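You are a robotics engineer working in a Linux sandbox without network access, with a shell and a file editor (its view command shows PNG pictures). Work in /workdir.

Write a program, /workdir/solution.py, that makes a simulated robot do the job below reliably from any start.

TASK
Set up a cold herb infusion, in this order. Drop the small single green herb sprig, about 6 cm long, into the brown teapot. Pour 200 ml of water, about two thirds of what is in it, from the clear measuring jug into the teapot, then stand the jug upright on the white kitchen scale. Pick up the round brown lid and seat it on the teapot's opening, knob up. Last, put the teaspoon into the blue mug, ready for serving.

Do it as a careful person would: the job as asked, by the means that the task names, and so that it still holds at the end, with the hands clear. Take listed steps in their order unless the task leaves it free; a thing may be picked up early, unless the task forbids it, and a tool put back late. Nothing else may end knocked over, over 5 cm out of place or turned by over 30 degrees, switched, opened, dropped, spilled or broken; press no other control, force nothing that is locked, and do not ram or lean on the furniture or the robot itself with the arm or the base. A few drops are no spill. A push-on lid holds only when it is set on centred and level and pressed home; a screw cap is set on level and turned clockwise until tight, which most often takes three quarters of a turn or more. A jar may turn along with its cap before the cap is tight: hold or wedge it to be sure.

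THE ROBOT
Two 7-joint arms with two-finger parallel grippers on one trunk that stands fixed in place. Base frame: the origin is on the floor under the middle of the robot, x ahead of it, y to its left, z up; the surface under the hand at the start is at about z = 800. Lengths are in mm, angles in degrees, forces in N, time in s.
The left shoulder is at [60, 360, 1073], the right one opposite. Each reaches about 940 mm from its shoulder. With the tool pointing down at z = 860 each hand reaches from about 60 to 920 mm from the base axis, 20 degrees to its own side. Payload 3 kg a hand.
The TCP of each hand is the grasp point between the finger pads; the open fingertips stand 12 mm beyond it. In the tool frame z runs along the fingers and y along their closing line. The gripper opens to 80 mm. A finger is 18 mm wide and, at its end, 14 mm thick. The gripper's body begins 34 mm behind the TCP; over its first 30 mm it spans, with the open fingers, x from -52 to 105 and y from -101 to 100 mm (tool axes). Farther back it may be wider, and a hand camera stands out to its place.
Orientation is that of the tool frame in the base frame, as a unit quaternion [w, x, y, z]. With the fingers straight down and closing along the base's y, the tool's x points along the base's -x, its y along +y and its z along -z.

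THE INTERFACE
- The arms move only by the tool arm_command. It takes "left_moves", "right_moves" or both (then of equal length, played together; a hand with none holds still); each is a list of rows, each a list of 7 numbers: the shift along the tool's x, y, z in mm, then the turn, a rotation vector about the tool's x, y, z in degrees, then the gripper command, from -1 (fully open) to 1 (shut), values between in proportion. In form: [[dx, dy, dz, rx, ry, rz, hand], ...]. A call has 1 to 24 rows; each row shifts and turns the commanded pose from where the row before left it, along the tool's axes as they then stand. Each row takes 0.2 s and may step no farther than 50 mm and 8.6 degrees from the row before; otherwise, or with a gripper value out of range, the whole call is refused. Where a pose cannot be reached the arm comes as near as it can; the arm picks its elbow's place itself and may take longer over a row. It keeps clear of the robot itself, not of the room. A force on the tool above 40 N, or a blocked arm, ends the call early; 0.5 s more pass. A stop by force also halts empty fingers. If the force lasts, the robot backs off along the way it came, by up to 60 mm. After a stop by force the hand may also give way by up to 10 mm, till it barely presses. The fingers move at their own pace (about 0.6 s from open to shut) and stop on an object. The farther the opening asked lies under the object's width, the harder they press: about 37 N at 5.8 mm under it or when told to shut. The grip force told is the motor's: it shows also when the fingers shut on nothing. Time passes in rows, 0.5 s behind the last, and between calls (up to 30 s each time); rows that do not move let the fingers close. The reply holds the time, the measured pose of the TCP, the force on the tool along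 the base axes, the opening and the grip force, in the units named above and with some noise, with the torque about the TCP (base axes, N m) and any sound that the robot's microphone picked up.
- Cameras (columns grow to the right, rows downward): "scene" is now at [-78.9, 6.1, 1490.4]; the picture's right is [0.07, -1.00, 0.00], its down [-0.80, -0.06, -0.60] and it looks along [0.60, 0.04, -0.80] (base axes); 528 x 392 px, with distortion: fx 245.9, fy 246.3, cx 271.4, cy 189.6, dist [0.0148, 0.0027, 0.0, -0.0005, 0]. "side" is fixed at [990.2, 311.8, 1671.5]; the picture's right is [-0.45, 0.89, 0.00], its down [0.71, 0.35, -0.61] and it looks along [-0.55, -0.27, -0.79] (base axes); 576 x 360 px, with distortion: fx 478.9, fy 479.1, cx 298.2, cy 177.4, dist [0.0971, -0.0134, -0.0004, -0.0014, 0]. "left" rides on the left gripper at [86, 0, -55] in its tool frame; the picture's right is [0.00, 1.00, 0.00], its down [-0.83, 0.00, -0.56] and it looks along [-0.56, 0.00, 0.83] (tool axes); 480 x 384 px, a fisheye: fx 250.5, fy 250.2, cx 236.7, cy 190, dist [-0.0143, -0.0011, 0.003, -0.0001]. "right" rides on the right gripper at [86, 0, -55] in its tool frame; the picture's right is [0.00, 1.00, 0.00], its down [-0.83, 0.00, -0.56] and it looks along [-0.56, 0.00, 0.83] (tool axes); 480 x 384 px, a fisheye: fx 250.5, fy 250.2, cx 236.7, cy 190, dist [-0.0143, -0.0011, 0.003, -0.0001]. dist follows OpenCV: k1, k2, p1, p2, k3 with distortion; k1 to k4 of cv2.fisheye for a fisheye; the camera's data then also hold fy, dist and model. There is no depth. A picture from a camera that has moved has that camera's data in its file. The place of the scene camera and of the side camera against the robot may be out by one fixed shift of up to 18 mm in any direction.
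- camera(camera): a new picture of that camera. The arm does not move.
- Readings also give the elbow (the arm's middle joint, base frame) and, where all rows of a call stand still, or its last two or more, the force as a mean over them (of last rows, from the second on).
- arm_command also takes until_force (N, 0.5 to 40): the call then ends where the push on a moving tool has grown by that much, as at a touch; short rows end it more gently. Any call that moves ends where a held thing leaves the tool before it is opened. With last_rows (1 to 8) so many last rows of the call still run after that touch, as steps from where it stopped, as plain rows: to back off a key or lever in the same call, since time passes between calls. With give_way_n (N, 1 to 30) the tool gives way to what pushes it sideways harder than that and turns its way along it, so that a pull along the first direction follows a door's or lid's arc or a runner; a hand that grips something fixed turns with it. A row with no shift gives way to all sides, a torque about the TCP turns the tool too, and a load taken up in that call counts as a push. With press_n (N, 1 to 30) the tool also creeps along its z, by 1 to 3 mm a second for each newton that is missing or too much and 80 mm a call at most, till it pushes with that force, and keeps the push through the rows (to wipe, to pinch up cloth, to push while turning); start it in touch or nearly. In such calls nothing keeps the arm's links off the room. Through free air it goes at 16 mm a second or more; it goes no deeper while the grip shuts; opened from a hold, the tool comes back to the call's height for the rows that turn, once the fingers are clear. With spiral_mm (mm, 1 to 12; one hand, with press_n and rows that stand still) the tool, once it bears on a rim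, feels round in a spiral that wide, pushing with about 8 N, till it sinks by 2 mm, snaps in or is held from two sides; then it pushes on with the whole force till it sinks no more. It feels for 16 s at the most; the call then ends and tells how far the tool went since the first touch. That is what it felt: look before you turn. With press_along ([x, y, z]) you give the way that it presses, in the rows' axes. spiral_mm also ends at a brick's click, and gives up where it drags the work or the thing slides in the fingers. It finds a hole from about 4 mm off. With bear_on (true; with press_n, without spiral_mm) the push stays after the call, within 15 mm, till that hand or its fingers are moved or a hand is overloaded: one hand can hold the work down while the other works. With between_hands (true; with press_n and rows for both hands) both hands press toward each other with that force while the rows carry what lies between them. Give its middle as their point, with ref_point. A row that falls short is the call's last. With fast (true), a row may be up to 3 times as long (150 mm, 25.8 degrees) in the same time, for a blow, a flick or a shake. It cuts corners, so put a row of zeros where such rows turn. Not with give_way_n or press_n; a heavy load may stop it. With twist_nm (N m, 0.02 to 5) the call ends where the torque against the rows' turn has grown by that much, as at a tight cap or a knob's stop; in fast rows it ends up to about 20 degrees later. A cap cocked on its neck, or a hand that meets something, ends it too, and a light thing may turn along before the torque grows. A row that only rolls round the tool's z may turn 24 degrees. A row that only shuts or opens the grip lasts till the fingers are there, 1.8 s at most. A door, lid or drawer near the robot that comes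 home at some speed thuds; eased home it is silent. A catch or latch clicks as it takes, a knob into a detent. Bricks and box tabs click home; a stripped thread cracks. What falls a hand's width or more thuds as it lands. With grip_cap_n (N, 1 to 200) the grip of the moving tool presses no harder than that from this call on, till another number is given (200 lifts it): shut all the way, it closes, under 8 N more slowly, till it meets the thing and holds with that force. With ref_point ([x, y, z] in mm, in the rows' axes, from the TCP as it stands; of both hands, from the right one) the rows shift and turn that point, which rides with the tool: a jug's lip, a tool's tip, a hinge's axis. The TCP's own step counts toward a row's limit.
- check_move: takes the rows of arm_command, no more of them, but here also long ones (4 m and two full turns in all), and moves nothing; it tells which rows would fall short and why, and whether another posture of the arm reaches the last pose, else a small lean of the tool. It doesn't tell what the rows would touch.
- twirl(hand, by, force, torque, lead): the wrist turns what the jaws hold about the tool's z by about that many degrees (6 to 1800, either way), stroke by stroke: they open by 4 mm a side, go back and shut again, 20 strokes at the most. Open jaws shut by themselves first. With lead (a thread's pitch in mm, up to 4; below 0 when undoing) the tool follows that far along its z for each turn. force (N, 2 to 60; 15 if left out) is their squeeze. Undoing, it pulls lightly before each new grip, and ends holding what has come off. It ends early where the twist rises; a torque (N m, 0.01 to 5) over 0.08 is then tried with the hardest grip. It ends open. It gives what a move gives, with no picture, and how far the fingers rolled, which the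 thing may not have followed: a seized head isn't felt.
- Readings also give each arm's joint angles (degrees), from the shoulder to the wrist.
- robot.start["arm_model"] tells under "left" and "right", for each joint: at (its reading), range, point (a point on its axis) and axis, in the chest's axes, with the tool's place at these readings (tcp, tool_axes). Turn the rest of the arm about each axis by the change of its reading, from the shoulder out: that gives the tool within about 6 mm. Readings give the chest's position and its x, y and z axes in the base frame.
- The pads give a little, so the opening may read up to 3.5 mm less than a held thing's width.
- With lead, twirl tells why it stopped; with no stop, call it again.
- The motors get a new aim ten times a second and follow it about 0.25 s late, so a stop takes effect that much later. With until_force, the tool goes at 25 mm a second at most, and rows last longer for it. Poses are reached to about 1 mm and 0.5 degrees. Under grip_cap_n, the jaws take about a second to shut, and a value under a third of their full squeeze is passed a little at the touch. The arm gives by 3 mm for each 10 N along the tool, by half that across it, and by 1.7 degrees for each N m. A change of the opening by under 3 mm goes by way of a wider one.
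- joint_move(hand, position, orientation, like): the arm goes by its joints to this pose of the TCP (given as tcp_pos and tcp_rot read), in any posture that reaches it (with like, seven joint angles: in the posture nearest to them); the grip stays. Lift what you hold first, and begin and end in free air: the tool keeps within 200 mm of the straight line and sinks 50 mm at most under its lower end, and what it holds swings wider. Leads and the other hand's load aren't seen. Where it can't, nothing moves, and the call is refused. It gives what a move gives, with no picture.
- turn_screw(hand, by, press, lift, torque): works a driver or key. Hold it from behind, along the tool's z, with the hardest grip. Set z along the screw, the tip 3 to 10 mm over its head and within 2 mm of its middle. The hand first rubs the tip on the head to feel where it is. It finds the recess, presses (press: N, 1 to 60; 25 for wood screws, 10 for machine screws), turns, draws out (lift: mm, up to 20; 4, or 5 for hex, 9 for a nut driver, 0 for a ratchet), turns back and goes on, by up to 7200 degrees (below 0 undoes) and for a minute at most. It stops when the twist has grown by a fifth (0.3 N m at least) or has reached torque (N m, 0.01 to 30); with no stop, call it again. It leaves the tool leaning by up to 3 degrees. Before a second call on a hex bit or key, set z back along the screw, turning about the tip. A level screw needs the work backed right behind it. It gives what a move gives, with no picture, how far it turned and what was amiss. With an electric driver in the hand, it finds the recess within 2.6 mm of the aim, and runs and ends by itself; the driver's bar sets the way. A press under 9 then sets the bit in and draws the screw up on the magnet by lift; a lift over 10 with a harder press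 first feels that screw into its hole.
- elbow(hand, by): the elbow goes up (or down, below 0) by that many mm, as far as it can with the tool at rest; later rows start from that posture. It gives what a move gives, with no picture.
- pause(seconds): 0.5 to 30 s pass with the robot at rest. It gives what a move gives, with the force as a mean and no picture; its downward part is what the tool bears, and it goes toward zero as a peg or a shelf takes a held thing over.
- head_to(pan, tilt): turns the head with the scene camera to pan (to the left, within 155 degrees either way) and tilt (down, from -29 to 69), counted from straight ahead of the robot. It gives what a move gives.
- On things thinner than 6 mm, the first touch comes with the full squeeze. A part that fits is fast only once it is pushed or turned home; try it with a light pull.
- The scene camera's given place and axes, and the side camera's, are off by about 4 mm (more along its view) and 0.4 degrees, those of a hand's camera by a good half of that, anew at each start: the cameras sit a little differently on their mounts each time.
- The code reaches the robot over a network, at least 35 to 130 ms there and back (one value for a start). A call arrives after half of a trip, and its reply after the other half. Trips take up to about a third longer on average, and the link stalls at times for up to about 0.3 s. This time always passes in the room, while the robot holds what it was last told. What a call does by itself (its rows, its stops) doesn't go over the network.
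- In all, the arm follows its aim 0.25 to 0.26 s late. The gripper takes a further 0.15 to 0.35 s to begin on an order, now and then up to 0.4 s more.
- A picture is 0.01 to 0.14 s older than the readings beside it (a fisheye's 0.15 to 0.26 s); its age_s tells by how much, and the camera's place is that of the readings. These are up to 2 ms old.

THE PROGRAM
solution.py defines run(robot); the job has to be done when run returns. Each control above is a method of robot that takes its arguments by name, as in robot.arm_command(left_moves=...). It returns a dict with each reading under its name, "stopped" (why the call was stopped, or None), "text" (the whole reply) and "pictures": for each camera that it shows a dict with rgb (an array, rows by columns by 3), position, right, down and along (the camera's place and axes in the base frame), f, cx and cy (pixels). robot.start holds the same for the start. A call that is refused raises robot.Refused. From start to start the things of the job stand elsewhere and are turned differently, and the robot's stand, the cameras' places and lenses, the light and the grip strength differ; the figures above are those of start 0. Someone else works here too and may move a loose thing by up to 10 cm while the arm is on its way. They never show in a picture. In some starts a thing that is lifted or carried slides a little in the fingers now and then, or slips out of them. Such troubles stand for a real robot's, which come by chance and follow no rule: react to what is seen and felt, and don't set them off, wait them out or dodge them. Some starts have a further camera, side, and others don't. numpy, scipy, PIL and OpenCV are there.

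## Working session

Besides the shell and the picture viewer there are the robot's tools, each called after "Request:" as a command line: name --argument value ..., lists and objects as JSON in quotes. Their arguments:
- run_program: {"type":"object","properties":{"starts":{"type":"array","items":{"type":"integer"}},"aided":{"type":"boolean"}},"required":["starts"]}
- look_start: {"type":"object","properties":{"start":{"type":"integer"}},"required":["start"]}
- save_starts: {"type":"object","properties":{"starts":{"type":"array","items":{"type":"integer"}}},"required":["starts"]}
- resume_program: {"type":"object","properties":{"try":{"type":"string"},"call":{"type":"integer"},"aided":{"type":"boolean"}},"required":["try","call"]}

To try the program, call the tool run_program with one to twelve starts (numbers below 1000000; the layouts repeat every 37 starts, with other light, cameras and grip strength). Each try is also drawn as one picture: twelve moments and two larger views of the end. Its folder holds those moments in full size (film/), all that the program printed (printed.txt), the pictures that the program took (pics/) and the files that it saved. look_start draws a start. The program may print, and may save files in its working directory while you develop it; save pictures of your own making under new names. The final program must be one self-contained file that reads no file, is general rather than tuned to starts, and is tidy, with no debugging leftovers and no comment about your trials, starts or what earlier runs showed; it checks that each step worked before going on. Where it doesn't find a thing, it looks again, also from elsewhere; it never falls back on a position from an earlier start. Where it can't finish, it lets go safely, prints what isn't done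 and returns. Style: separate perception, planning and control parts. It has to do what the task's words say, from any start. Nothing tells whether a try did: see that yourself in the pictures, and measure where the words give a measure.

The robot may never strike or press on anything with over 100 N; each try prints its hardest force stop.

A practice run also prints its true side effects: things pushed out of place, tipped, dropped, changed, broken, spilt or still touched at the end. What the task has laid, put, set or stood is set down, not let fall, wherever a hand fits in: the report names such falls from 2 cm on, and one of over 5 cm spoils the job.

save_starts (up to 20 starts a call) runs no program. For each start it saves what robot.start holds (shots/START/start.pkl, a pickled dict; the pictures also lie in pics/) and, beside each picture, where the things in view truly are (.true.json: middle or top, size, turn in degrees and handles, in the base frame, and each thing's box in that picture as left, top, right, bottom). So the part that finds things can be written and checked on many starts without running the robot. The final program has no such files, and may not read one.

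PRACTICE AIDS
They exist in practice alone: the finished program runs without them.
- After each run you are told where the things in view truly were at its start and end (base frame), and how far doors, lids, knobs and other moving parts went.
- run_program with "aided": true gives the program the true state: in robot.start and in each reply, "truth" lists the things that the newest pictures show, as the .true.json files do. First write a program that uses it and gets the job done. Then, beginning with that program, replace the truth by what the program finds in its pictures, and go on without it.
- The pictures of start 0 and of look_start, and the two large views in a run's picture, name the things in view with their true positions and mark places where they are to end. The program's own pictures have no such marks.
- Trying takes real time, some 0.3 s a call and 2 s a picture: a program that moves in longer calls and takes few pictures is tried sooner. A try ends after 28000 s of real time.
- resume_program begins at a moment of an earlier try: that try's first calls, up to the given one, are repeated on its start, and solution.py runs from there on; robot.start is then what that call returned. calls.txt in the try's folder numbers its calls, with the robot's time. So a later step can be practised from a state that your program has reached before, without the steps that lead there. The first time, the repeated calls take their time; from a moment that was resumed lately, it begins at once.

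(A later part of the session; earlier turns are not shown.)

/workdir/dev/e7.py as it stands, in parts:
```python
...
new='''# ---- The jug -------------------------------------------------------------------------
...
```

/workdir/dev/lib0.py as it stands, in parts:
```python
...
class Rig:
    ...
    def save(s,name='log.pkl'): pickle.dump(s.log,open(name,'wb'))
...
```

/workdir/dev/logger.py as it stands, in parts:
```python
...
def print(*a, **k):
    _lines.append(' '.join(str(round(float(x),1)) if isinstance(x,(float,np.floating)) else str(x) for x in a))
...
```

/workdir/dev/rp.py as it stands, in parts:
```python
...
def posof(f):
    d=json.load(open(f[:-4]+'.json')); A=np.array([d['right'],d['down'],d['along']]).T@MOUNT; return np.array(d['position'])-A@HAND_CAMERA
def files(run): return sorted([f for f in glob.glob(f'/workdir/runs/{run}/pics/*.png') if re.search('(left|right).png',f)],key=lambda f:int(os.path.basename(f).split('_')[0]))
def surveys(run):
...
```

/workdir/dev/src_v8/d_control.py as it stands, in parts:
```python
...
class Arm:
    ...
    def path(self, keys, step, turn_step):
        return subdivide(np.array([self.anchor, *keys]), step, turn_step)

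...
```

Request:
run_program --starts '[258,255,248,233,232,223,224,225,226,227]'

```text
start 258: the program ran to its end; ended at 683 s after 413 calls; force stops 0; side effects: none; picture: runs/041_start258/film.png
truly, at the start (base frame, mm): marjoram sprig middle [386.0, 281.0, 806.0], turned 128.0 degrees; teapot middle [596.0, 50.0, 859.0], turned 0.0 degrees; measuring jug middle [571.0, 239.0, 872.0], turned 75.0 degrees; kitchen scale pan top [478.0, 450.0, 818.0], turned -90.0 degrees; teapot lid middle [394.0, 33.0, 820.0], turned -119.0 degrees; teaspoon middle [359.0, -194.0, 807.0], turned 63.0 degrees; mug middle [497.0, -134.0, 847.0], turned -89.0 degrees; bottle cap middle [658.0, 455.0, 913.0], turned 3.0 degrees; kitchen scale tare button middle [374.0, 395.0, 819.0], slid to -0.0 (shut 0.0, open 2.0); bottle cap middle [703.0, 399.0, 913.0], turned 162.0 degrees; lemon sign middle [744.0, 310.0, 928.0], turned -84.0 degrees; kitchen scale middle [460.0, 450.0, 809.0], turned -90.0 degrees; dropper cap middle [655.0, 497.0, 875.0], turned -117.0 degrees; bottle cap middle [697.0, 441.0, 894.0], turned 108.0 degrees; rose jar clasp middle [704.0, 212.0, 910.0], turned to 9.0 degrees (shut 184.0, open 9.0); dropper cap middle [695.0, 480.0, 875.0], turned 73.0 degrees
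truly, at the end (base frame, mm): marjoram sprig middle [614.0, 80.0, 834.0], turned 137.0 degrees; teapot middle [596.0, 50.0, 859.0], turned 0.0 degrees; measuring jug middle [473.0, 437.0, 890.0], turned -132.0 degrees; kitchen scale pan top [478.0, 450.0, 818.0], turned -90.0 degrees; teapot lid middle [599.0, 51.0, 929.0], turned -115.0 degrees; teaspoon middle [499.0, -100.0, 868.0], turned -86.0 degrees; mug middle [497.0, -134.0, 847.0], turned -89.0 degrees; bottle cap middle [658.0, 455.0, 913.0], turned 3.0 degrees; dropper cap middle [655.0, 497.0, 875.0], turned -117.0 degrees; bottle cap middle [703.0, 399.0, 913.0], turned 162.0 degrees; bottle cap middle [697.0, 441.0, 894.0], turned 108.0 degrees; lemon sign middle [744.0, 310.0, 928.0], turned -84.0 degrees; dropper cap middle [695.0, 480.0, 875.0], turned 73.0 degrees; dropper cap middle [683.0, 522.0, 875.0], turned -134.0 degrees; oil bottle middle [658.0, 455.0, 863.0], turned 3.0 degrees; flour scoop middle [510.0, -405.0, 821.0], turned 174.0 degrees
truly, parts that move: kitchen scale tare button slides from 0 (shut) to 2 (open) mm: -0 at the start, -0 to -0 on the way, -0 at the end; rose jar clasp turns from 184 (shut) to 9 (open) degrees: 9 at the start, 9 to 9 on the way, 9 at the end; chamomile jar clasp turns from 184 (shut) to 9 (open) degrees: 9 at the start, 9 to 9 on the way, 9 at the end; rose jar lid turns from 0 (shut) to 221 (open) degrees: 221 at the start, 221 to 221 on the way, 221 at the end; wire lever turns from 34 (shut) to 0 (open) degrees: 0 at the start, 0 to 0 on the way, 0 at the end; bottle stopper turns from 0 (shut) to 115 (open) degrees: 0 at the start, 0 to 0 on the way, 0 at the end; bottle drawer slides from 0 (shut) to 310 (open) mm: 0 at the start, 0 to 0 on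 the way, 0 at the end; packing drawer slides from 0 (shut) to 310 (open) mm: 0 at the start, 0 to 0 on the way, 0 at the end
The scale shows 259 g: about 201 ml have left the jug.
Setback: the spoon is 72 mm from where it was.
All four steps are done.

start 255: the program ran to its end; ended at 548 s after 322 calls; force stops 0; side effects: none; picture: runs/041_start255/film.png
truly, at the start (base frame, mm): marjoram sprig middle [341.0, 218.0, 806.0], turned 91.0 degrees; teapot middle [596.0, 0.0, 859.0], turned 0.0 degrees; measuring jug middle [557.0, 184.0, 872.0], turned -87.0 degrees; kitchen scale pan top [478.0, 400.0, 818.0], turned -90.0 degrees; teapot lid middle [407.0, 16.0, 820.0], turned 84.0 degrees; teaspoon middle [377.0, -186.0, 807.0], turned -6.0 degrees; mug middle [489.0, -297.0, 847.0], turned 10.0 degrees; lemon sign middle [744.0, 260.0, 928.0], turned -84.0 degrees; rose sign middle [783.0, 173.0, 929.0], turned -90.0 degrees; bottle cap middle [703.0, 349.0, 913.0], turned 162.0 degrees; rose jar clasp middle [704.0, 162.0, 910.0], turned to 9.0 degrees (shut 184.0, open 9.0); bottle cap middle [657.0, 405.0, 913.0], turned 3.0 degrees; dropper cap middle [745.0, 348.0, 875.0], turned 160.0 degrees; bottle cap middle [697.0, 391.0, 894.0], turned 108.0 degrees; bottle cap middle [772.0, 381.0, 913.0], turned 175.0 degrees; lavender jar clasp middle [803.0, 335.0, 911.0], turned to 9.0 degrees (shut 184.0, open 9.0)
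truly, at the end (base frame, mm): marjoram sprig middle [621.0, -18.0, 834.0], turned 103.0 degrees; teapot middle [596.0, 0.0, 859.0], turned 0.0 degrees; measuring jug middle [470.0, 389.0, 890.0], turned -135.0 degrees; kitchen scale pan top [478.0, 400.0, 818.0], turned -90.0 degrees; teapot lid middle [600.0, -1.0, 929.0], turned 84.0 degrees; teaspoon middle [471.0, -290.0, 865.0], turned -75.0 degrees; mug middle [489.0, -297.0, 847.0], turned 10.0 degrees; bottle cap middle [657.0, 405.0, 913.0], turned 3.0 degrees; dropper cap middle [655.0, 447.0, 875.0], turned -117.0 degrees; dropper cap middle [683.0, 473.0, 875.0], turned -134.0 degrees; bottle cap middle [703.0, 349.0, 913.0], turned 162.0 degrees; dropper cap middle [695.0, 430.0, 875.0], turned 73.0 degrees; bottle cap middle [697.0, 391.0, 894.0], turned 108.0 degrees; oil bottle middle [732.0, 448.0, 904.0], turned -161.0 degrees; oil bottle middle [657.0, 405.0, 863.0], turned 3.0 degrees; flour scoop middle [510.0, -455.0, 821.0], turned 174.0 degrees
truly, parts that move: rose jar clasp turns from 184 (shut) to 9 (open) degrees: 9 at the start, 9 to 9 on the way, 9 at the end; lavender jar clasp turns from 184 (shut) to 9 (open) degrees: 9 at the start, 9 to 9 on the way, 9 at the end; kitchen scale tare button slides from 0 (shut) to 2 (open) mm: -0 at the start, -0 to -0 on the way, -0 at the end; chamomile jar clasp turns from 184 (shut) to 9 (open) degrees: 9 at the start, 9 to 9 on the way, 9 at the end; rose jar lid turns from 0 (shut) to 221 (open) degrees: 221 at the start, 221 to 221 on the way, 221 at the end; wire lever turns from 34 (shut) to 0 (open) degrees: 0 at the start, 0 to 0 on the way, 0 at the end; bottle stopper turns from 0 (shut) to 115 (open) degrees: 0 at the start, 0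 to 0 on the way, 0 at the end; bottle drawer slides from 0 (shut) to 310 (open) mm: 0 at the start, 0 to 0 on the way, 0 at the end
The scale shows 265 g: about 195 ml have left the jug.
All four steps are done.

start 248: the program ran to its end; ended at 569 s after 327 calls; force stops 0; side effects: none; picture: runs/041_start248/film.png
truly, at the start (base frame, mm): marjoram sprig middle [401.0, 145.0, 806.0], turned 143.0 degrees; teapot middle [646.0, 50.0, 859.0], turned 0.0 degrees; measuring jug middle [632.0, 252.0, 872.0], turned -15.0 degrees; kitchen scale pan top [528.0, 450.0, 818.0], turned -90.0 degrees; teapot lid middle [404.0, -17.0, 820.0], turned -180.0 degrees; teaspoon middle [431.0, -237.0, 807.0], turned -92.0 degrees; mug middle [541.0, -126.0, 847.0], turned 33.0 degrees; lemon sign middle [794.0, 310.0, 928.0], turned -84.0 degrees; bottle cap middle [753.0, 399.0, 913.0], turned 162.0 degrees; bottle cap middle [708.0, 455.0, 913.0], turned 3.0 degrees; rose jar clasp middle [754.0, 212.0, 910.0], turned to 9.0 degrees (shut 184.0, open 9.0); rose sign middle [833.0, 222.0, 929.0], turned -90.0 degrees; bottle cap middle [747.0, 441.0, 894.0], turned 108.0 degrees; dropper cap middle [795.0, 398.0, 875.0], turned 160.0 degrees; dropper cap middle [705.0, 497.0, 875.0], turned -117.0 degrees; dropper cap middle [745.0, 480.0, 875.0], turned 73.0 degrees
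truly, at the end (base frame, mm): marjoram sprig middle [642.0, 82.0, 835.0], turned -13.0 degrees; teapot middle [646.0, 50.0, 859.0], turned 0.0 degrees; measuring jug middle [522.0, 435.0, 890.0], turned -132.0 degrees; kitchen scale pan top [528.0, 450.0, 818.0], turned -90.0 degrees; teapot lid middle [652.0, 50.0, 929.0], turned -177.0 degrees; teaspoon middle [525.0, -119.0, 868.0], turned -94.0 degrees; mug middle [541.0, -126.0, 847.0], turned 33.0 degrees; bottle cap middle [708.0, 455.0, 913.0], turned 3.0 degrees; dropper cap middle [705.0, 497.0, 875.0], turned -117.0 degrees; kitchen scale middle [510.0, 450.0, 809.0], turned -90.0 degrees; kitchen scale tare button middle [424.0, 395.0, 819.0], slid to -0.0 (shut 0.0, open 2.0); flour scoop middle [560.0, -405.0, 821.0], turned 174.0 degrees; bottle cap middle [753.0, 399.0, 913.0], turned 162.0 degrees; bottle cap middle [747.0, 441.0, 894.0], turned 108.0 degrees; dropper cap middle [745.0, 480.0, 875.0], turned 73.0 degrees; dropper cap middle [733.0, 522.0, 875.0], turned -134.0 degrees
truly, parts that move: rose jar clasp turns from 184 (shut) to 9 (open) degrees: 9 at the start, 9 to 9 on the way, 9 at the end; kitchen scale tare button slides from 0 (shut) to 2 (open) mm: -0 at the start, -0 to -0 on the way, -0 at the end; chamomile jar clasp turns from 184 (shut) to 9 (open) degrees: 9 at the start, 9 to 9 on the way, 9 at the end; rose jar lid turns from 0 (shut) to 221 (open) degrees: 221 at the start, 221 to 221 on the way, 221 at the end; bottle drawer slides from 0 (shut) to 310 (open) mm: 0 at the start, 0 to 0 on the way, 0 at the end; packing drawer slides from 0 (shut) to 310 (open) mm: 0 at the start, 0 to 0 on the way, 0 at the end; wire lever turns from 34 (shut) to 0 (open) degrees: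 0 at the start, 0 to 0 on the way, 0 at the end
The scale shows 249 g: about 211 ml have left the jug.
All four steps are done.

start 233: the program ran to its end; ended at 554 s after 323 calls; force stops 0; side effects: none; picture: runs/041_start233/film.png
truly, at the start (base frame, mm): marjoram sprig middle [407.0, 145.0, 806.0], turned -109.0 degrees; teapot middle [593.0, -42.0, 859.0], turned -17.0 degrees; measuring jug middle [564.0, 191.0, 872.0], turned 170.0 degrees; kitchen scale pan top [478.0, 400.0, 818.0], turned -90.0 degrees; teapot lid middle [357.0, 46.0, 820.0], turned 9.0 degrees; teaspoon middle [399.0, -242.0, 807.0], turned -16.0 degrees; mug middle [582.0, -308.0, 847.0], turned -78.0 degrees; lemon sign middle [744.0, 260.0, 928.0], turned -84.0 degrees; rose jar clasp middle [704.0, 162.0, 910.0], turned to 9.0 degrees (shut 184.0, open 9.0); rose sign middle [783.0, 172.0, 929.0], turned -90.0 degrees; bottle cap middle [703.0, 349.0, 913.0], turned 162.0 degrees; bottle cap middle [658.0, 405.0, 913.0], turned 3.0 degrees; bottle cap middle [697.0, 391.0, 894.0], turned 108.0 degrees; dropper cap middle [745.0, 348.0, 875.0], turned 160.0 degrees; lemon jar middle [741.0, 265.0, 876.0], turned -90.0 degrees; rose jar middle [765.0, 165.0, 878.0], turned -90.0 degrees
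truly, at the end (base frame, mm): marjoram sprig middle [600.0, -46.0, 833.0], turned -104.0 degrees; teapot middle [593.0, -42.0, 859.0], turned -17.0 degrees; measuring jug middle [474.0, 390.0, 890.0], turned -129.0 degrees; kitchen scale pan top [478.0, 400.0, 818.0], turned -90.0 degrees; teapot lid middle [596.0, -43.0, 929.0], turned 13.0 degrees; teaspoon middle [573.0, -280.0, 866.0], turned -58.0 degrees; mug middle [582.0, -308.0, 847.0], turned -78.0 degrees; bottle cap middle [658.0, 405.0, 913.0], turned 3.0 degrees; dropper cap middle [655.0, 447.0, 875.0], turned -117.0 degrees; dropper cap middle [683.0, 472.0, 875.0], turned -134.0 degrees; bottle cap middle [703.0, 349.0, 913.0], turned 162.0 degrees; dropper cap middle [695.0, 430.0, 875.0], turned 73.0 degrees; bottle cap middle [697.0, 391.0, 894.0], turned 108.0 degrees; oil bottle middle [732.0, 447.0, 904.0], turned -161.0 degrees; oil bottle middle [658.0, 405.0, 863.0], turned 3.0 degrees; flour scoop middle [510.0, -455.0, 821.0], turned 174.0 degrees
truly, parts that move: rose jar clasp turns from 184 (shut) to 9 (open) degrees: 9 at the start, 9 to 9 on the way, 9 at the end; kitchen scale tare button slides from 0 (shut) to 2 (open) mm: -0 at the start, -0 to -0 on the way, -0 at the end; chamomile jar clasp turns from 184 (shut) to 9 (open) degrees: 9 at the start, 9 to 9 on the way, 9 at the end; rose jar lid turns from 0 (shut) to 221 (open) degrees: 221 at the start, 221 to 221 on the way, 221 at the end; bottle stopper turns from 0 (shut) to 115 (open) degrees: 0 at the start, 0 to 0 on the way, 0 at the end; wire lever turns from 34 (shut) to 0 (open) degrees: 0 at the start, 0 to 0 on the way, 0 at the end; bottle drawer slides from 0 (shut) to 310 (open) mm: 0 at the start, 0 to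 0 on the way, 0 at the end; packing drawer slides from 0 (shut) to 310 (open) mm: 0 at the start, 0 to 0 on the way, 0 at the end
The scale shows 270 g: about 190 ml have left the jug.
All four steps are done.

start 232: the program ran to its end; ended at 574 s after 323 calls; force stops 0; side effects: none; picture: runs/041_start232/film.png
truly, at the start (base frame, mm): marjoram sprig middle [407.0, -92.0, 806.0], turned 32.0 degrees; teapot middle [646.0, 0.0, 859.0], turned 0.0 degrees; measuring jug middle [616.0, 155.0, 872.0], turned -173.0 degrees; kitchen scale pan top [528.0, 400.0, 818.0], turned -90.0 degrees; teapot lid middle [414.0, 45.0, 820.0], turned -56.0 degrees; teaspoon middle [407.0, -238.0, 807.0], turned 59.0 degrees; mug middle [606.0, -157.0, 847.0], turned 176.0 degrees; lemon sign middle [794.0, 260.0, 928.0], turned -84.0 degrees; rose jar clasp middle [754.0, 162.0, 910.0], turned to 9.0 degrees (shut 184.0, open 9.0); rose sign middle [833.0, 172.0, 929.0], turned -90.0 degrees; bottle cap middle [753.0, 349.0, 913.0], turned 162.0 degrees; bottle cap middle [708.0, 405.0, 913.0], turned 3.0 degrees; bottle cap middle [747.0, 391.0, 894.0], turned 108.0 degrees; dropper cap middle [795.0, 348.0, 875.0], turned 160.0 degrees; dropper cap middle [705.0, 447.0, 875.0], turned -117.0 degrees; lemon jar middle [791.0, 265.0, 876.0], turned -90.0 degrees
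truly, at the end (base frame, mm): marjoram sprig middle [679.0, 0.0, 833.0], turned 90.0 degrees; teapot middle [646.0, 0.0, 859.0], turned 0.0 degrees; measuring jug middle [522.0, 388.0, 890.0], turned -134.0 degrees; kitchen scale pan top [528.0, 400.0, 818.0], turned -90.0 degrees; teapot lid middle [650.0, -1.0, 929.0], turned -55.0 degrees; teaspoon middle [631.0, -148.0, 866.0], turned -119.0 degrees; mug middle [606.0, -157.0, 847.0], turned 176.0 degrees; bottle cap middle [708.0, 405.0, 913.0], turned 3.0 degrees; dropper cap middle [705.0, 447.0, 875.0], turned -117.0 degrees; kitchen scale middle [510.0, 400.0, 809.0], turned -90.0 degrees; flour scoop middle [560.0, -455.0, 821.0], turned 174.0 degrees; dropper cap middle [733.0, 472.0, 875.0], turned -134.0 degrees; kitchen scale tare button middle [424.0, 345.0, 819.0], slid to -0.0 (shut 0.0, open 2.0); dropper cap middle [745.0, 430.0, 875.0], turned 73.0 degrees; bottle cap middle [753.0, 349.0, 913.0], turned 162.0 degrees; bottle cap middle [747.0, 391.0, 894.0], turned 108.0 degrees
truly, parts that move: rose jar clasp turns from 184 (shut) to 9 (open) degrees: 9 at the start, 9 to 9 on the way, 9 at the end; kitchen scale tare button slides from 0 (shut) to 2 (open) mm: -0 at the start, -0 to -0 on the way, -0 at the end; chamomile jar clasp turns from 184 (shut) to 9 (open) degrees: 9 at the start, 9 to 9 on the way, 9 at the end; rose jar lid turns from 0 (shut) to 221 (open) degrees: 221 at the start, 221 to 221 on the way, 221 at the end; bottle drawer slides from 0 (shut) to 310 (open) mm: 0 at the start, 0 to 0 on the way, 0 at the end; packing drawer slides from 0 (shut) to 310 (open) mm: 0 at the start, 0 to 0 on the way, 0 at the end
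The scale shows 273 g: about 187 ml have left the jug.
All four steps are done.

start 223: the program ran to its end; ended at 468 s after 274 calls; force stops 0; side effects: none; picture: runs/041_start223/film.png
truly, at the start (base frame, mm): marjoram sprig middle [450.0, 165.0, 806.0], turned 50.0 degrees; teapot middle [646.0, 0.0, 859.0], turned 0.0 degrees; measuring jug middle [625.0, 169.0, 872.0], turned 180.0 degrees; kitchen scale pan top [528.0, 400.0, 818.0], turned -90.0 degrees; teapot lid middle [414.0, -7.0, 820.0], turned 2.0 degrees; teaspoon middle [434.0, -205.0, 807.0], turned -84.0 degrees; mug middle [538.0, -278.0, 847.0], turned 53.0 degrees; lemon sign middle [794.0, 260.0, 928.0], turned -84.0 degrees; rose jar clasp middle [754.0, 162.0, 910.0], turned to 9.0 degrees (shut 184.0, open 9.0); bottle cap middle [708.0, 405.0, 913.0], turned 3.0 degrees; bottle cap middle [753.0, 349.0, 913.0], turned 162.0 degrees; rose sign middle [833.0, 172.0, 929.0], turned -90.0 degrees; bottle cap middle [900.0, -320.0, 906.0], turned -90.0 degrees; ramekin middle [760.0, -250.0, 823.0], turned -90.0 degrees
truly, at the end (base frame, mm): marjoram sprig middle [637.0, -2.0, 834.0], turned -13.0 degrees; teapot middle [647.0, 0.0, 859.0], turned 1.0 degrees; measuring jug middle [526.0, 388.0, 890.0], turned -125.0 degrees; kitchen scale pan top [528.0, 400.0, 818.0], turned -90.0 degrees; teapot lid middle [649.0, 0.0, 929.0], turned 2.0 degrees; teaspoon middle [524.0, -282.0, 865.0], turned -73.0 degrees; mug middle [538.0, -278.0, 847.0], turned 53.0 degrees; bottle cap middle [708.0, 405.0, 913.0], turned 3.0 degrees; dropper cap middle [705.0, 447.0, 875.0], turned -117.0 degrees; kitchen scale middle [510.0, 400.0, 809.0], turned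 -90.0 degrees; flour scoop middle [560.0, -455.0, 821.0], turned 174.0 degrees; dropper cap middle [733.0, 472.0, 875.0], turned -134.0 degrees; kitchen scale tare button middle [424.0, 345.0, 819.0], slid to -0.0 (shut 0.0, open 2.0); bottle cap middle [753.0, 349.0, 913.0], turned 162.0 degrees; dropper cap middle [745.0, 430.0, 875.0], turned 73.0 degrees; bottle cap middle [747.0, 391.0, 894.0], turned 108.0 degrees
truly, parts that move: rose jar clasp turns from 184 (shut) to 9 (open) degrees: 9 at the start, 9 to 9 on the way, 9 at the end; kitchen scale tare button slides from 0 (shut) to 2 (open) mm: -0 at the start, -0 to -0 on the way, -0 at the end; chamomile jar clasp turns from 184 (shut) to 9 (open) degrees: 9 at the start, 9 to 9 on the way, 9 at the end; rose jar lid turns from 0 (shut) to 221 (open) degrees: 221 at the start, 221 to 221 on the way, 221 at the end; bottle drawer slides from 0 (shut) to 310 (open) mm: 0 at the start, 0 to 0 on the way, 0 at the end; packing drawer slides from 0 (shut) to 310 (open) mm: 0 at the start, 0 to 0 on the way, 0 at the end
The scale shows 262 g: about 198 ml have left the jug.
All four steps are done.

start 224: the program ran to its end; ended at 466 s after 275 calls; force stops 0; side effects: none; picture: runs/041_start224/film.png
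truly, at the start (base frame, mm): marjoram sprig middle [404.0, 48.0, 806.0], turned 59.0 degrees; teapot middle [646.0, 0.0, 859.0], turned 0.0 degrees; measuring jug middle [632.0, 197.0, 872.0], turned -97.0 degrees; kitchen scale pan top [528.0, 400.0, 818.0], turned -90.0 degrees; teapot lid middle [427.0, -80.0, 820.0], turned -135.0 degrees; teaspoon middle [436.0, -291.0, 807.0], turned 174.0 degrees; mug middle [566.0, -172.0, 847.0], turned -179.0 degrees; lemon sign middle [794.0, 260.0, 928.0], turned -84.0 degrees; bottle cap middle [708.0, 405.0, 913.0], turned 3.0 degrees; rose jar clasp middle [754.0, 162.0, 910.0], turned to 9.0 degrees (shut 184.0, open 9.0); bottle cap middle [753.0, 349.0, 913.0], turned 162.0 degrees; rose sign middle [833.0, 172.0, 929.0], turned -90.0 degrees; bottle cap middle [747.0, 391.0, 894.0], turned 108.0 degrees; dropper cap middle [705.0, 447.0, 875.0], turned -117.0 degrees; kitchen scale tare button middle [424.0, 345.0, 819.0], slid to -0.0 (shut 0.0, open 2.0); dropper cap middle [795.0, 348.0, 875.0], turned 160.0 degrees
truly, at the end (base frame, mm): marjoram sprig middle [661.0, 22.0, 834.0], turned 65.0 degrees; teapot middle [646.0, 0.0, 859.0], turned 0.0 degrees; measuring jug middle [525.0, 389.0, 890.0], turned -134.0 degrees; kitchen scale pan top [528.0, 400.0, 818.0], turned -90.0 degrees; teapot lid middle [649.0, 0.0, 929.0], turned -135.0 degrees; teaspoon middle [591.0, -163.0, 866.0], turned -122.0 degrees; mug middle [566.0, -172.0, 847.0], turned -179.0 degrees; bottle cap middle [708.0, 405.0, 913.0], turned 3.0 degrees; dropper cap middle [705.0, 447.0, 875.0], turned -117.0 degrees; kitchen scale middle [510.0, 400.0, 809.0], turned -90.0 degrees; flour scoop middle [560.0, -455.0, 821.0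], turned 174.0 degrees; dropper cap middle [733.0, 472.0, 875.0], turned -134.0 degrees; kitchen scale tare button middle [424.0, 345.0, 819.0], slid to -0.0 (shut 0.0, open 2.0); dropper cap middle [745.0, 430.0, 875.0], turned 73.0 degrees; bottle cap middle [753.0, 349.0, 913.0], turned 162.0 degrees; bottle cap middle [747.0, 391.0, 894.0], turned 108.0 degrees
truly, parts that move: rose jar clasp turns from 184 (shut) to 9 (open) degrees: 9 at the start, 9 to 9 on the way, 9 at the end; kitchen scale tare button slides from 0 (shut) to 2 (open) mm: -0 at the start, -0 to -0 on the way, -0 at the end; chamomile jar clasp turns from 184 (shut) to 9 (open) degrees: 9 at the start, 9 to 9 on the way, 9 at the end; rose jar lid turns from 0 (shut) to 221 (open) degrees: 221 at the start, 221 to 221 on the way, 221 at the end; bottle drawer slides from 0 (shut) to 310 (open) mm: 0 at the start, 0 to 0 on the way, 0 at the end; packing drawer slides from 0 (shut) to 310 (open) mm: 0 at the start, 0 to 0 on the way, 0 at the end
The scale shows 263 g: about 197 ml have left the jug.
All four steps are done.

start 225: the program ran to its end; ended at 561 s after 337 calls; force stops 0; side effects: none; picture: runs/041_start225/film.png
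truly, at the start (base frame, mm): marjoram sprig middle [468.0, 238.0, 806.0], turned -51.0 degrees; teapot middle [696.0, 0.0, 859.0], turned 0.0 degrees; measuring jug middle [663.0, 209.0, 872.0], turned -8.0 degrees; kitchen scale pan top [578.0, 400.0, 818.0], turned -90.0 degrees; teapot lid middle [495.0, -33.0, 820.0], turned -179.0 degrees; teaspoon middle [660.0, -194.0, 807.0], turned -115.0 degrees; mug middle [523.0, -233.0, 847.0], turned 119.0 degrees; bottle cap middle [758.0, 405.0, 913.0], turned 3.0 degrees; lemon sign middle [844.0, 260.0, 928.0], turned -84.0 degrees; bottle cap middle [803.0, 349.0, 913.0], turned 162.0 degrees; dropper cap middle [755.0, 447.0, 875.0], turned -117.0 degrees; kitchen scale tare button middle [474.0, 345.0, 819.0], slid to -0.0 (shut 0.0, open 2.0); bottle cap middle [797.0, 391.0, 894.0], turned 108.0 degrees; kitchen scale middle [560.0, 400.0, 809.0], turned -90.0 degrees; dropper cap middle [795.0, 430.0, 875.0], turned 73.0 degrees; dropper cap middle [783.0, 472.0, 875.0], turned -134.0 degrees
truly, at the end (base frame, mm): marjoram sprig middle [695.0, 22.0, 833.0], turned -35.0 degrees; teapot middle [696.0, 0.0, 859.0], turned 0.0 degrees; measuring jug middle [578.0, 388.0, 890.0], turned -116.0 degrees; kitchen scale pan top [578.0, 400.0, 818.0], turned -90.0 degrees; teapot lid middle [697.0, -1.0, 929.0], turned -177.0 degrees; teaspoon middle [535.0, -239.0, 865.0], turned -121.0 degrees; mug middle [523.0, -233.0, 847.0], turned 119.0 degrees; kitchen scale tare button middle [474.0, 345.0, 819.0], slid to -0.0 (shut 0.0, open 2.0); kitchen scale middle [560.0, 400.0, 809.0], turned -90.0 degrees; bottle cap middle [758.0, 405.0, 913.0], turned 3.0 degrees; flour scoop middle [610.0, -455.0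, 821.0], turned 174.0 degrees; dropper cap middle [755.0, 447.0, 875.0], turned -117.0 degrees; dropper cap middle [783.0, 472.0, 875.0], turned -134.0 degrees; dropper cap middle [795.0, 430.0, 875.0], turned 73.0 degrees; bottle cap middle [803.0, 349.0, 913.0], turned 162.0 degrees; bottle cap middle [797.0, 391.0, 894.0], turned 108.0 degrees
truly, parts that move: kitchen scale tare button slides from 0 (shut) to 2 (open) mm: -0 at the start, -0 to -0 on the way, -0 at the end; rose jar clasp turns from 184 (shut) to 9 (open) degrees: 9 at the start, 9 to 9 on the way, 9 at the end; chamomile jar clasp turns from 184 (shut) to 9 (open) degrees: 9 at the start, 9 to 9 on the way, 9 at the end; rose jar lid turns from 0 (shut) to 221 (open) degrees: 221 at the start, 221 to 221 on the way, 221 at the end; bottle drawer slides from 0 (shut) to 310 (open) mm: 0 at the start, 0 to 0 on the way, 0 at the end; packing drawer slides from 0 (shut) to 310 (open) mm: 0 at the start, 0 to 0 on the way, 0 at the end
Setback: the left arm stopped (stopped in row 8 (left hand): the force on the tool changed by as much as was asked; the commanded pose now lies on the row's line, as far along as the tool got).
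The scale shows 269 g: about 191 ml have left the jug.
All four steps are done.

start 226: the program ran to its end; ended at 767 s after 492 calls; force stops 0; side effects: none; picture: runs/041_start226/film.png
truly, at the start (base frame, mm): marjoram sprig middle [451.0, 88.0, 806.0], turned 53.0 degrees; teapot middle [646.0, -50.0, 859.0], turned 0.0 degrees; measuring jug middle [633.0, 141.0, 872.0], turned 67.0 degrees; kitchen scale pan top [528.0, 350.0, 818.0], turned -90.0 degrees; teapot lid middle [432.0, -60.0, 820.0], turned 33.0 degrees; teaspoon middle [419.0, -220.0, 807.0], turned 73.0 degrees; mug middle [628.0, -293.0, 847.0], turned -46.0 degrees; bottle cap middle [707.0, 355.0, 913.0], turned 3.0 degrees; lemon sign middle [794.0, 210.0, 928.0], turned -84.0 degrees; bottle cap middle [753.0, 299.0, 913.0], turned 162.0 degrees; dropper cap middle [705.0, 397.0, 875.0], turned -117.0 degrees; bottle cap middle [747.0, 341.0, 894.0], turned 108.0 degrees; dropper cap middle [745.0, 380.0, 875.0], turned 73.0 degrees; rose jar clasp middle [754.0, 112.0, 910.0], turned to 9.0 degrees (shut 184.0, open 9.0); rose sign middle [833.0, 122.0, 929.0], turned -90.0 degrees; dropper cap middle [795.0, 298.0, 875.0], turned 160.0 degrees
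truly, at the end (base frame, mm): marjoram sprig middle [651.0, -60.0, 834.0], turned 61.0 degrees; teapot middle [647.0, -50.0, 859.0], turned -1.0 degrees; measuring jug middle [523.0, 340.0, 890.0], turned -123.0 degrees; kitchen scale pan top [528.0, 350.0, 818.0], turned -90.0 degrees; teapot lid middle [519.0, -101.0, 820.0], turned 36.0 degrees; teaspoon middle [419.0, -220.0, 807.0], turned 73.0 degrees; mug middle [628.0, -293.0, 847.0], turned -46.0 degrees; bottle cap middle [707.0, 355.0, 913.0], turned 3.0 degrees; dropper cap middle [705.0, 397.0, 875.0], turned -117.0 degrees; dropper cap middle [733.0, 422.0, 875.0], turned -134.0 degrees; kitchen scale middle [510.0, 350.0, 809.0], turned -90.0 degrees; dropper cap middle [745.0, 380.0, 875.0], turned 73.0 degrees; flour scoop middle [560.0, -505.0, 821.0], turned 174.0 degrees; bottle cap middle [747.0, 341.0, 894.0], turned 108.0 degrees; kitchen scale tare button middle [424.0, 295.0, 819.0], slid to -0.0 (shut 0.0, open 2.0); bottle cap middle [753.0, 299.0, 913.0], turned 162.0 degrees
truly, parts that move: rose jar clasp turns from 184 (shut) to 9 (open) degrees: 9 at the start, 9 to 9 on the way, 9 at the end; kitchen scale tare button slides from 0 (shut) to 2 (open) mm: -0 at the start, -0 to -0 on the way, -0 at the end; chamomile jar clasp turns from 184 (shut) to 9 (open) degrees: 9 at the start, 9 to 9 on the way, 9 at the end; lavender jar clasp turns from 184 (shut) to 9 (open) degrees: 9 at the start, 9 to 9 on the way, 9 at the end; bottle drawer slides from 0 (shut) to 310 (open) mm: 0 at the start, 0 to 0 on the way, 0 at the end; rose jar lid turns from 0 (shut) to 221 (open) degrees: 221 at the start, 221 to 221 on the way, 221 at the end; packing drawer slides from 0 (shut) to 310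 (open) mm: 0 at the start, 0 to 0 on the way, 0 at the end
The scale shows 262 g: about 198 ml have left the jug.
Setback: the fingers missed the lid: they shut to 0.0 mm.
Setback: the lid stops 5 mm above its seat.
Setback: the lid is no longer where it was.
Setback: the lid is no longer where it was.
Setback: the lid is no longer where it was.
Setback: the lid is no longer where it was.
Setback: the lid is no longer where it was.
Setback: the lid is no longer where it was.
Stopping: 8 attempts did not do it. Not done: the lid onto the teapot; the teaspoon into the mug.

start 227: the program ran to its end; ended at 641 s after 405 calls; force stops 0; side effects: none; picture: runs/041_start227/film.png
truly, at the start (base frame, mm): marjoram sprig middle [467.0, 302.0, 806.0], turned 115.0 degrees; teapot middle [696.0, 50.0, 859.0], turned 0.0 degrees; measuring jug middle [652.0, 247.0, 872.0], turned 98.0 degrees; kitchen scale pan top [578.0, 450.0, 818.0], turned -90.0 degrees; teapot lid middle [503.0, 57.0, 820.0], turned 94.0 degrees; teaspoon middle [617.0, -112.0, 807.0], turned -31.0 degrees; mug middle [546.0, -258.0, 847.0], turned 107.0 degrees; kitchen scale tare button middle [474.0, 395.0, 819.0], slid to -0.0 (shut 0.0, open 2.0); bottle cap middle [758.0, 455.0, 913.0], turned 3.0 degrees; kitchen scale middle [560.0, 450.0, 809.0], turned -90.0 degrees; lemon sign middle [844.0, 310.0, 928.0], turned -84.0 degrees; bottle cap middle [803.0, 399.0, 913.0], turned 162.0 degrees; dropper cap middle [755.0, 497.0, 875.0], turned -117.0 degrees; rose jar clasp middle [804.0, 212.0, 910.0], turned to 9.0 degrees (shut 184.0, open 9.0); bottle cap middle [797.0, 441.0, 894.0], turned 108.0 degrees; oil bottle middle [758.0, 455.0, 863.0], turned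 3.0 degrees
truly, at the end (base frame, mm): marjoram sprig middle [679.0, 36.0, 834.0], turned -124.0 degrees; teapot middle [696.0, 50.0, 859.0], turned 0.0 degrees; measuring jug middle [571.0, 439.0, 890.0], turned -134.0 degrees; kitchen scale pan top [578.0, 450.0, 818.0], turned -90.0 degrees; teapot lid middle [697.0, 51.0, 929.0], turned 94.0 degrees; teaspoon middle [428.0, 2.0, 801.0], turned -28.0 degrees; mug middle [546.0, -258.0, 847.0], turned 107.0 degrees; kitchen scale tare button middle [474.0, 395.0, 819.0], slid to -0.0 (shut 0.0, open 2.0); kitchen scale middle [560.0, 450.0, 809.0], turned -90.0 degrees; bottle cap middle [758.0, 455.0, 913.0], turned 3.0 degrees; flour scoop middle [610.0, -405.0, 821.0], turned 174.0 degrees; dropper cap middle [755.0, 497.0, 875.0], turned -117.0 degrees; bottle cap middle [803.0, 399.0, 913.0], turned 162.0 degrees; bottle cap middle [797.0, 441.0, 894.0], turned 108.0 degrees; dropper cap middle [783.0, 522.0, 875.0], turned -134.0 degrees; dropper cap middle [795.0, 480.0, 875.0], turned 73.0 degrees
truly, parts that move: kitchen scale tare button slides from 0 (shut) to 2 (open) mm: -0 at the start, -0 to -0 on the way, -0 at the end; rose jar clasp turns from 184 (shut) to 9 (open) degrees: 9 at the start, 9 to 9 on the way, 9 at the end; chamomile jar clasp turns from 184 (shut) to 9 (open) degrees: 9 at the start, 9 to 9 on the way, 9 at the end; rose jar lid turns from 0 (shut) to 221 (open) degrees: 221 at the start, 221 to 221 on the way, 221 at the end; bottle drawer slides from 0 (shut) to 310 (open) mm: 0 at the start, 0 to 0 on the way, 0 at the end; packing drawer slides from 0 (shut) to 310 (open) mm: 0 at the start, 0 to 0 on the way, 0 at the end
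The scale shows 258 g: about 202 ml have left the jug.
Setback: the spoon is no longer in the hand.
Setback: the spoon is no longer in the hand.
Stopping: cannot find the spoon. Not done: the teaspoon into the mug.
```

```bash
cd /workdir/dev
cat > q3.py <<'E'
exec(open('rp.py').read())
from PIL import ImageDraw
def sheet(run,lo,hi,out,n=4,sc=.66):
    S=sum(surveys(run),[]); F=[f for f in files(run) if f not in S and lo<=int(os.path.basename(f).split('_')[0])<=hi]
    w,h=int(480*sc),int(384*sc); im=Image.new('RGB',(w*n,h*((len(F)+n-1)//n)))
    for i,f in enumerate(F):
        c=Image.open(f).convert('RGB').resize((w,h),Image.LANCZOS); ImageDraw.Draw(c).text((3,3),os.path.basename(f)[:-4]+str(posof(f).round().astype(int)),fill=(255,255,0)); im.paste(c,(w*(i%n),h*(i//n)))
    im.save(out); print([os.path.basename(f)[:-4] for f in F],[os.path.basename(g[0])[:3] for g in surveys(run)])
if __name__=='__main__': sheet(sys.argv[1],int(sys.argv[2]),int(sys.argv[3]),sys.argv[4])
E
python3 q3.py 041_start226 240 385 /tmp/a226.png;  python3 q3.py 041_start227 280 600 /tmp/a227.png
```

```text
['279_left', '284_left', '291_left', '295_left', '338_left', '342_left', '378_left', '382_left'] ['006', '073', '204', '250', '309', '349', '389', '429', '468', '508']
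['287_right', '292_right', '339_right', '343_right', '384_right', '388_right', '428_left', '431_left', '434_left', '437_left', '441_right', '444_right', '448_right', '451_right'] ['006', '073', '200', '259', '310', '356', '401']
```

View /tmp/a226.png

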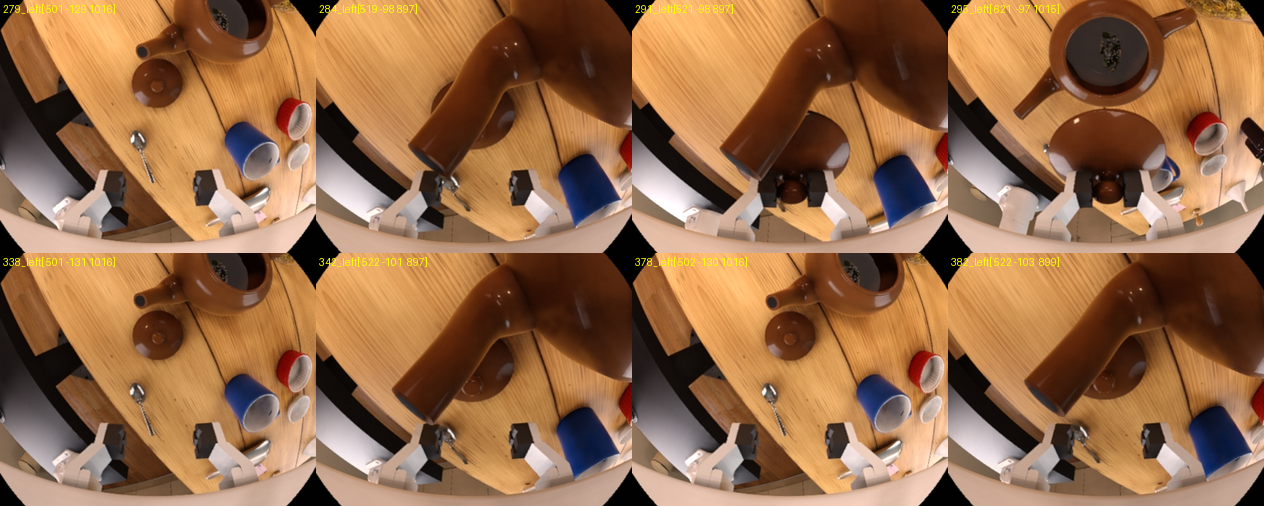

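View /tmp/a227.png

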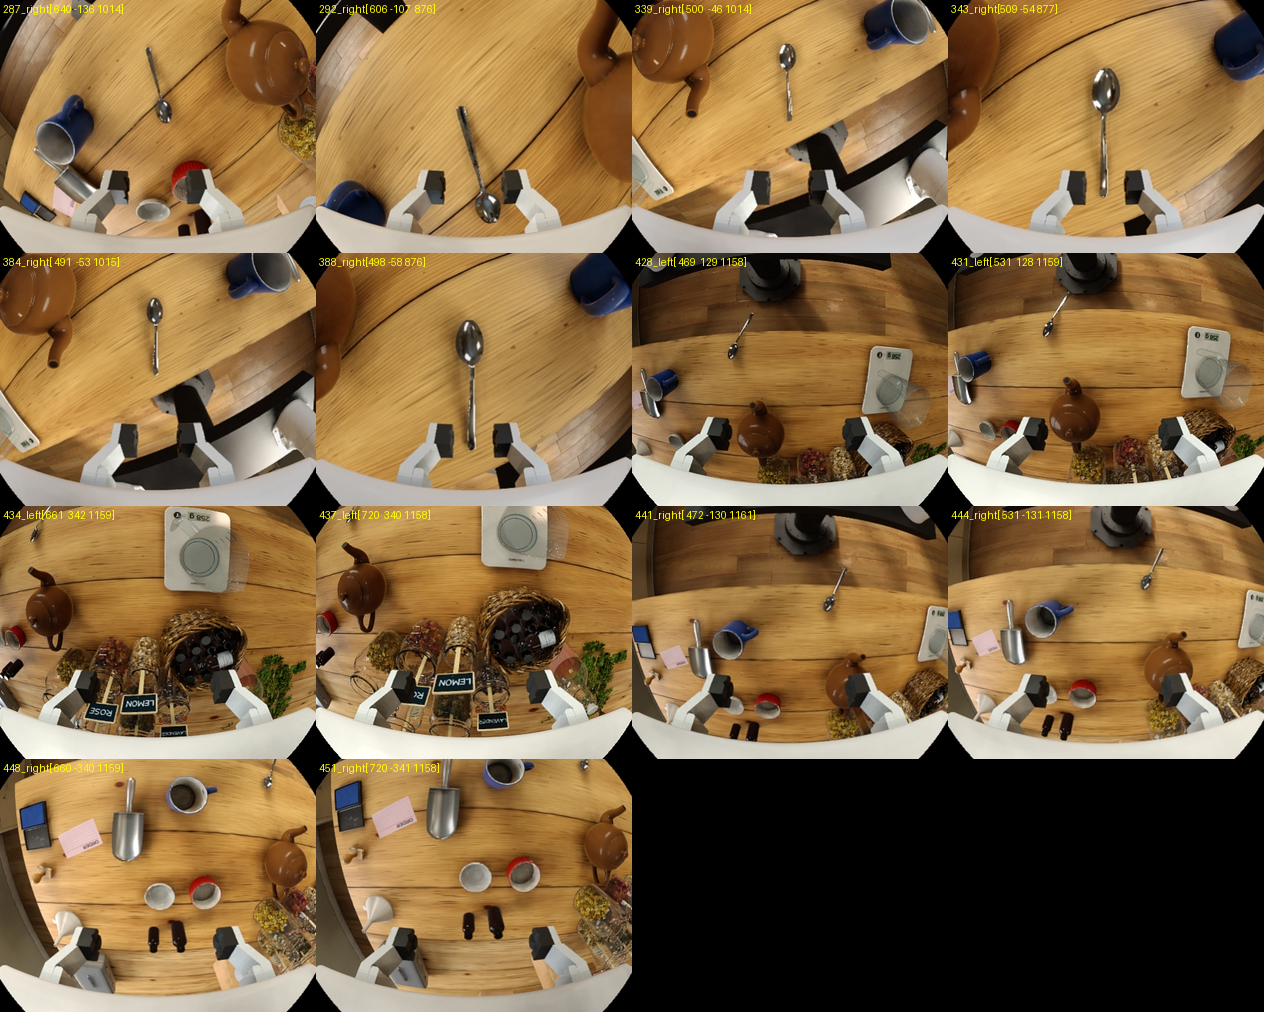

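```bash
cd /workdir/dev; sed -n '270,356p' ../runs/041_start227/calls.txt | awk '{printf "%s:%s:%s ", $1,$2,substr($4,1,3)} END{print ""}'; cat logger.py | head -50; cat resume_build.py
```

```text
270:462.8:cam 271:463.7:arm 272:464.8:pau 273:464.9:cam 274:466.5:arm 275:467.6:pau 276:467.6:cam 277:468.6:arm 278:469.7:pau 279:469.8:cam 280:472.2:arm 281:473.6:arm 282:474.6:pau 283:474.9:cam 284:475.9:arm 285:476.9:pau 286:477.0:cam 287:478.7:arm 288:479.8:pau 289:479.9:cam 290:480.9:arm 291:481.9:pau 292:482.0:cam 293:484.6:arm 294:489.4:arm 295:494.1:arm 296:495.2:pau 297:495.3:cam 298:497.1:arm 299:501.9:arm 300:503.0:pau 301:503.0:cam 302:505.6:arm 303:509.6:arm 304:512.0:arm 305:513.5:arm 306:515.6:arm 307:517.6:arm 308:519.0:arm 309:521.8:joi 310:523.1:joi 311:524.5:arm 312:525.6:pau 313:525.7:cam 314:526.7:arm 315:527.7:pau 316:527.8:cam 317:529.4:arm 318:530.5:pau 319:530.5:cam 320:531.5:arm 321:532.6:pau 322:532.7:cam 323:535.9:arm 324:537.2:arm 325:538.3:pau 326:538.4:cam 327:539.4:arm 328:540.4:pau 329:540.5:cam 330:542.1:arm 331:543.2:pau 332:543.2:cam 333:544.2:arm 334:545.3:pau 335:545.4:cam 336:548.5:arm 337:552.7:arm 338:558.1:arm 339:559.2:pau 340:559.3:cam 341:561.1:arm 342:565.9:arm 343:567.0:pau 344:567.0:cam 345:569.4:arm 346:573.2:arm 347:575.1:arm 348:576.7:arm 349:579.1:arm 350:580.0:arm 351:581.5:arm 352:584.3:joi 353:586.4:joi 354:587.8:arm 355:588.9:pau 356:589.0:cam 

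# ---- development only: logs pictures and events
import pickle as _pickle, sys as _sys, builtins as _bi
_run = run
_lines = []
def print(*a, **k):
    _lines.append(' '.join(str(round(float(x),1)) if isinstance(x,(float,np.floating)) else str(x) for x in a))
_NAMES={'marjoram sprig':'sprig','teapot':'teapot','measuring jug':'jug','teapot lid':'lid','teaspoon':'spoon','mug':'mug','kitchen scale pan':'scale'}
class _Spy:
    def __init__(s, robot):
        s._r = robot; s.start = robot.start; s.Refused = robot.Refused; s.log = []; s.last = robot.start; s.n = 0; s.trace=[]
        s._note(robot.start,'start')
    def _note(s, r, name):
        if 'TRUE' not in globals(): globals()['TRUE']={}
        for t in r.get('truth') or []:
            if t['name'] in _NAMES: TRUE[t['name']] = t
        if 'time' in r:
            s.last = r
            s.trace.append((s.n,name,_sys._getframe(2).f_code.co_name,{k:v for k,v in r.items() if k not in('pictures','truth','arm_model','text')},{_NAMES[t['name']]:t for t in r.get('truth') or [] if t['name'] in _NAMES}))
            for k in r:
                if 'sound' in k or 'hear' in k or 'micro' in k: print('  [%d] %s: %s'%(s.n,k,r[k]))
            if r.get('stopped') and 'as was asked' not in r['stopped']: print('  [%d] %s'%(s.n,r['stopped'][:90]))
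    def __getattr__(s, name):
        f = getattr(s._r, name)
        def call(**k):
            s.n += 1
            r = f(**k); s._note(r,name)
            if name == 'camera':
                fr = _sys._getframe(1); tags = []
                while fr and len(tags) < 5:
                    tags.append(fr.f_code.co_name + (':'+fr.f_locals['name'] if isinstance(fr.f_locals.get('name'),str) else '')); fr = fr.f_back
                d = dict(r['pictures'][k['camera']]); d.update(cam=k['camera'], tags=tags, call=s.n, truth={_NAMES[n]:t for n,t in TRUE.items()}, seen=[_NAMES[t['name']] for t in r.get('truth') or [] if t['name'] in _NAMES],
                    read={a:b for a,b in s.last.items() if a not in('pictures','truth','text','arm_model')})
                s.log.append(d)
            return r
        return call
def run(robot):
    spy = _Spy(robot)
    try: _run(spy)
    finally:
        _pickle.dump(spy.log, open('log.pkl','wb')); _pickle.dump(spy.trace, open('trace.pkl','wb'))
        open('out.txt','w').write('\n'.join(_lines)+'\n')
        _bi.print(' | '.join(l for l in _lines if not l.startswith(('#','  [')))[-globals().get("TAIL",600):])
def _wrap(name, show):
    f = globals()[name]
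    def g(*a, **k):
        r = f(*a, **k); print('#', name, show(r, a) if r is not None else None); return r
    globals()[name] = g
_wrap('plan_pours', lambda r, a: [(np.round(p.start[[0,1,3]]).astype(int).tolist(), int(p.yaw), round(p.margin), round(p.clearance)) for p in r[:1]])
_wrap('best_route', lambda r, a: 'az%.0f spin%.0f lift%.0f %s' % (np.degrees(np.arctan2(*r.hold.place[1::-1])), r.hold.spin, r.stances[1,2]-800, np.round(r.stances[[0,4,-1]][:,[0,1,3]]).astype(int).tolist()))
import sys,pickle
st=pickle.load(open('/workdir/shots/%d/start.pkl'%int(sys.argv[1]),'rb'))
src=''.join(open('src/'+f).read() for f in('a_geometry.py','b_perception.py','c_planning.py','d_control.py'))
log=open('logger.py').read().replace("s.start = robot.start;","s.start = {**_EXTRA, **robot.start};")
extra={k:st[k] for k in('arm_model','chest position','chest axes')}
open('../solution.py','w').write(src+'\n_EXTRA=%r\n'%extra+'\n'.join(sys.argv[2:])+'\n'+log)
```

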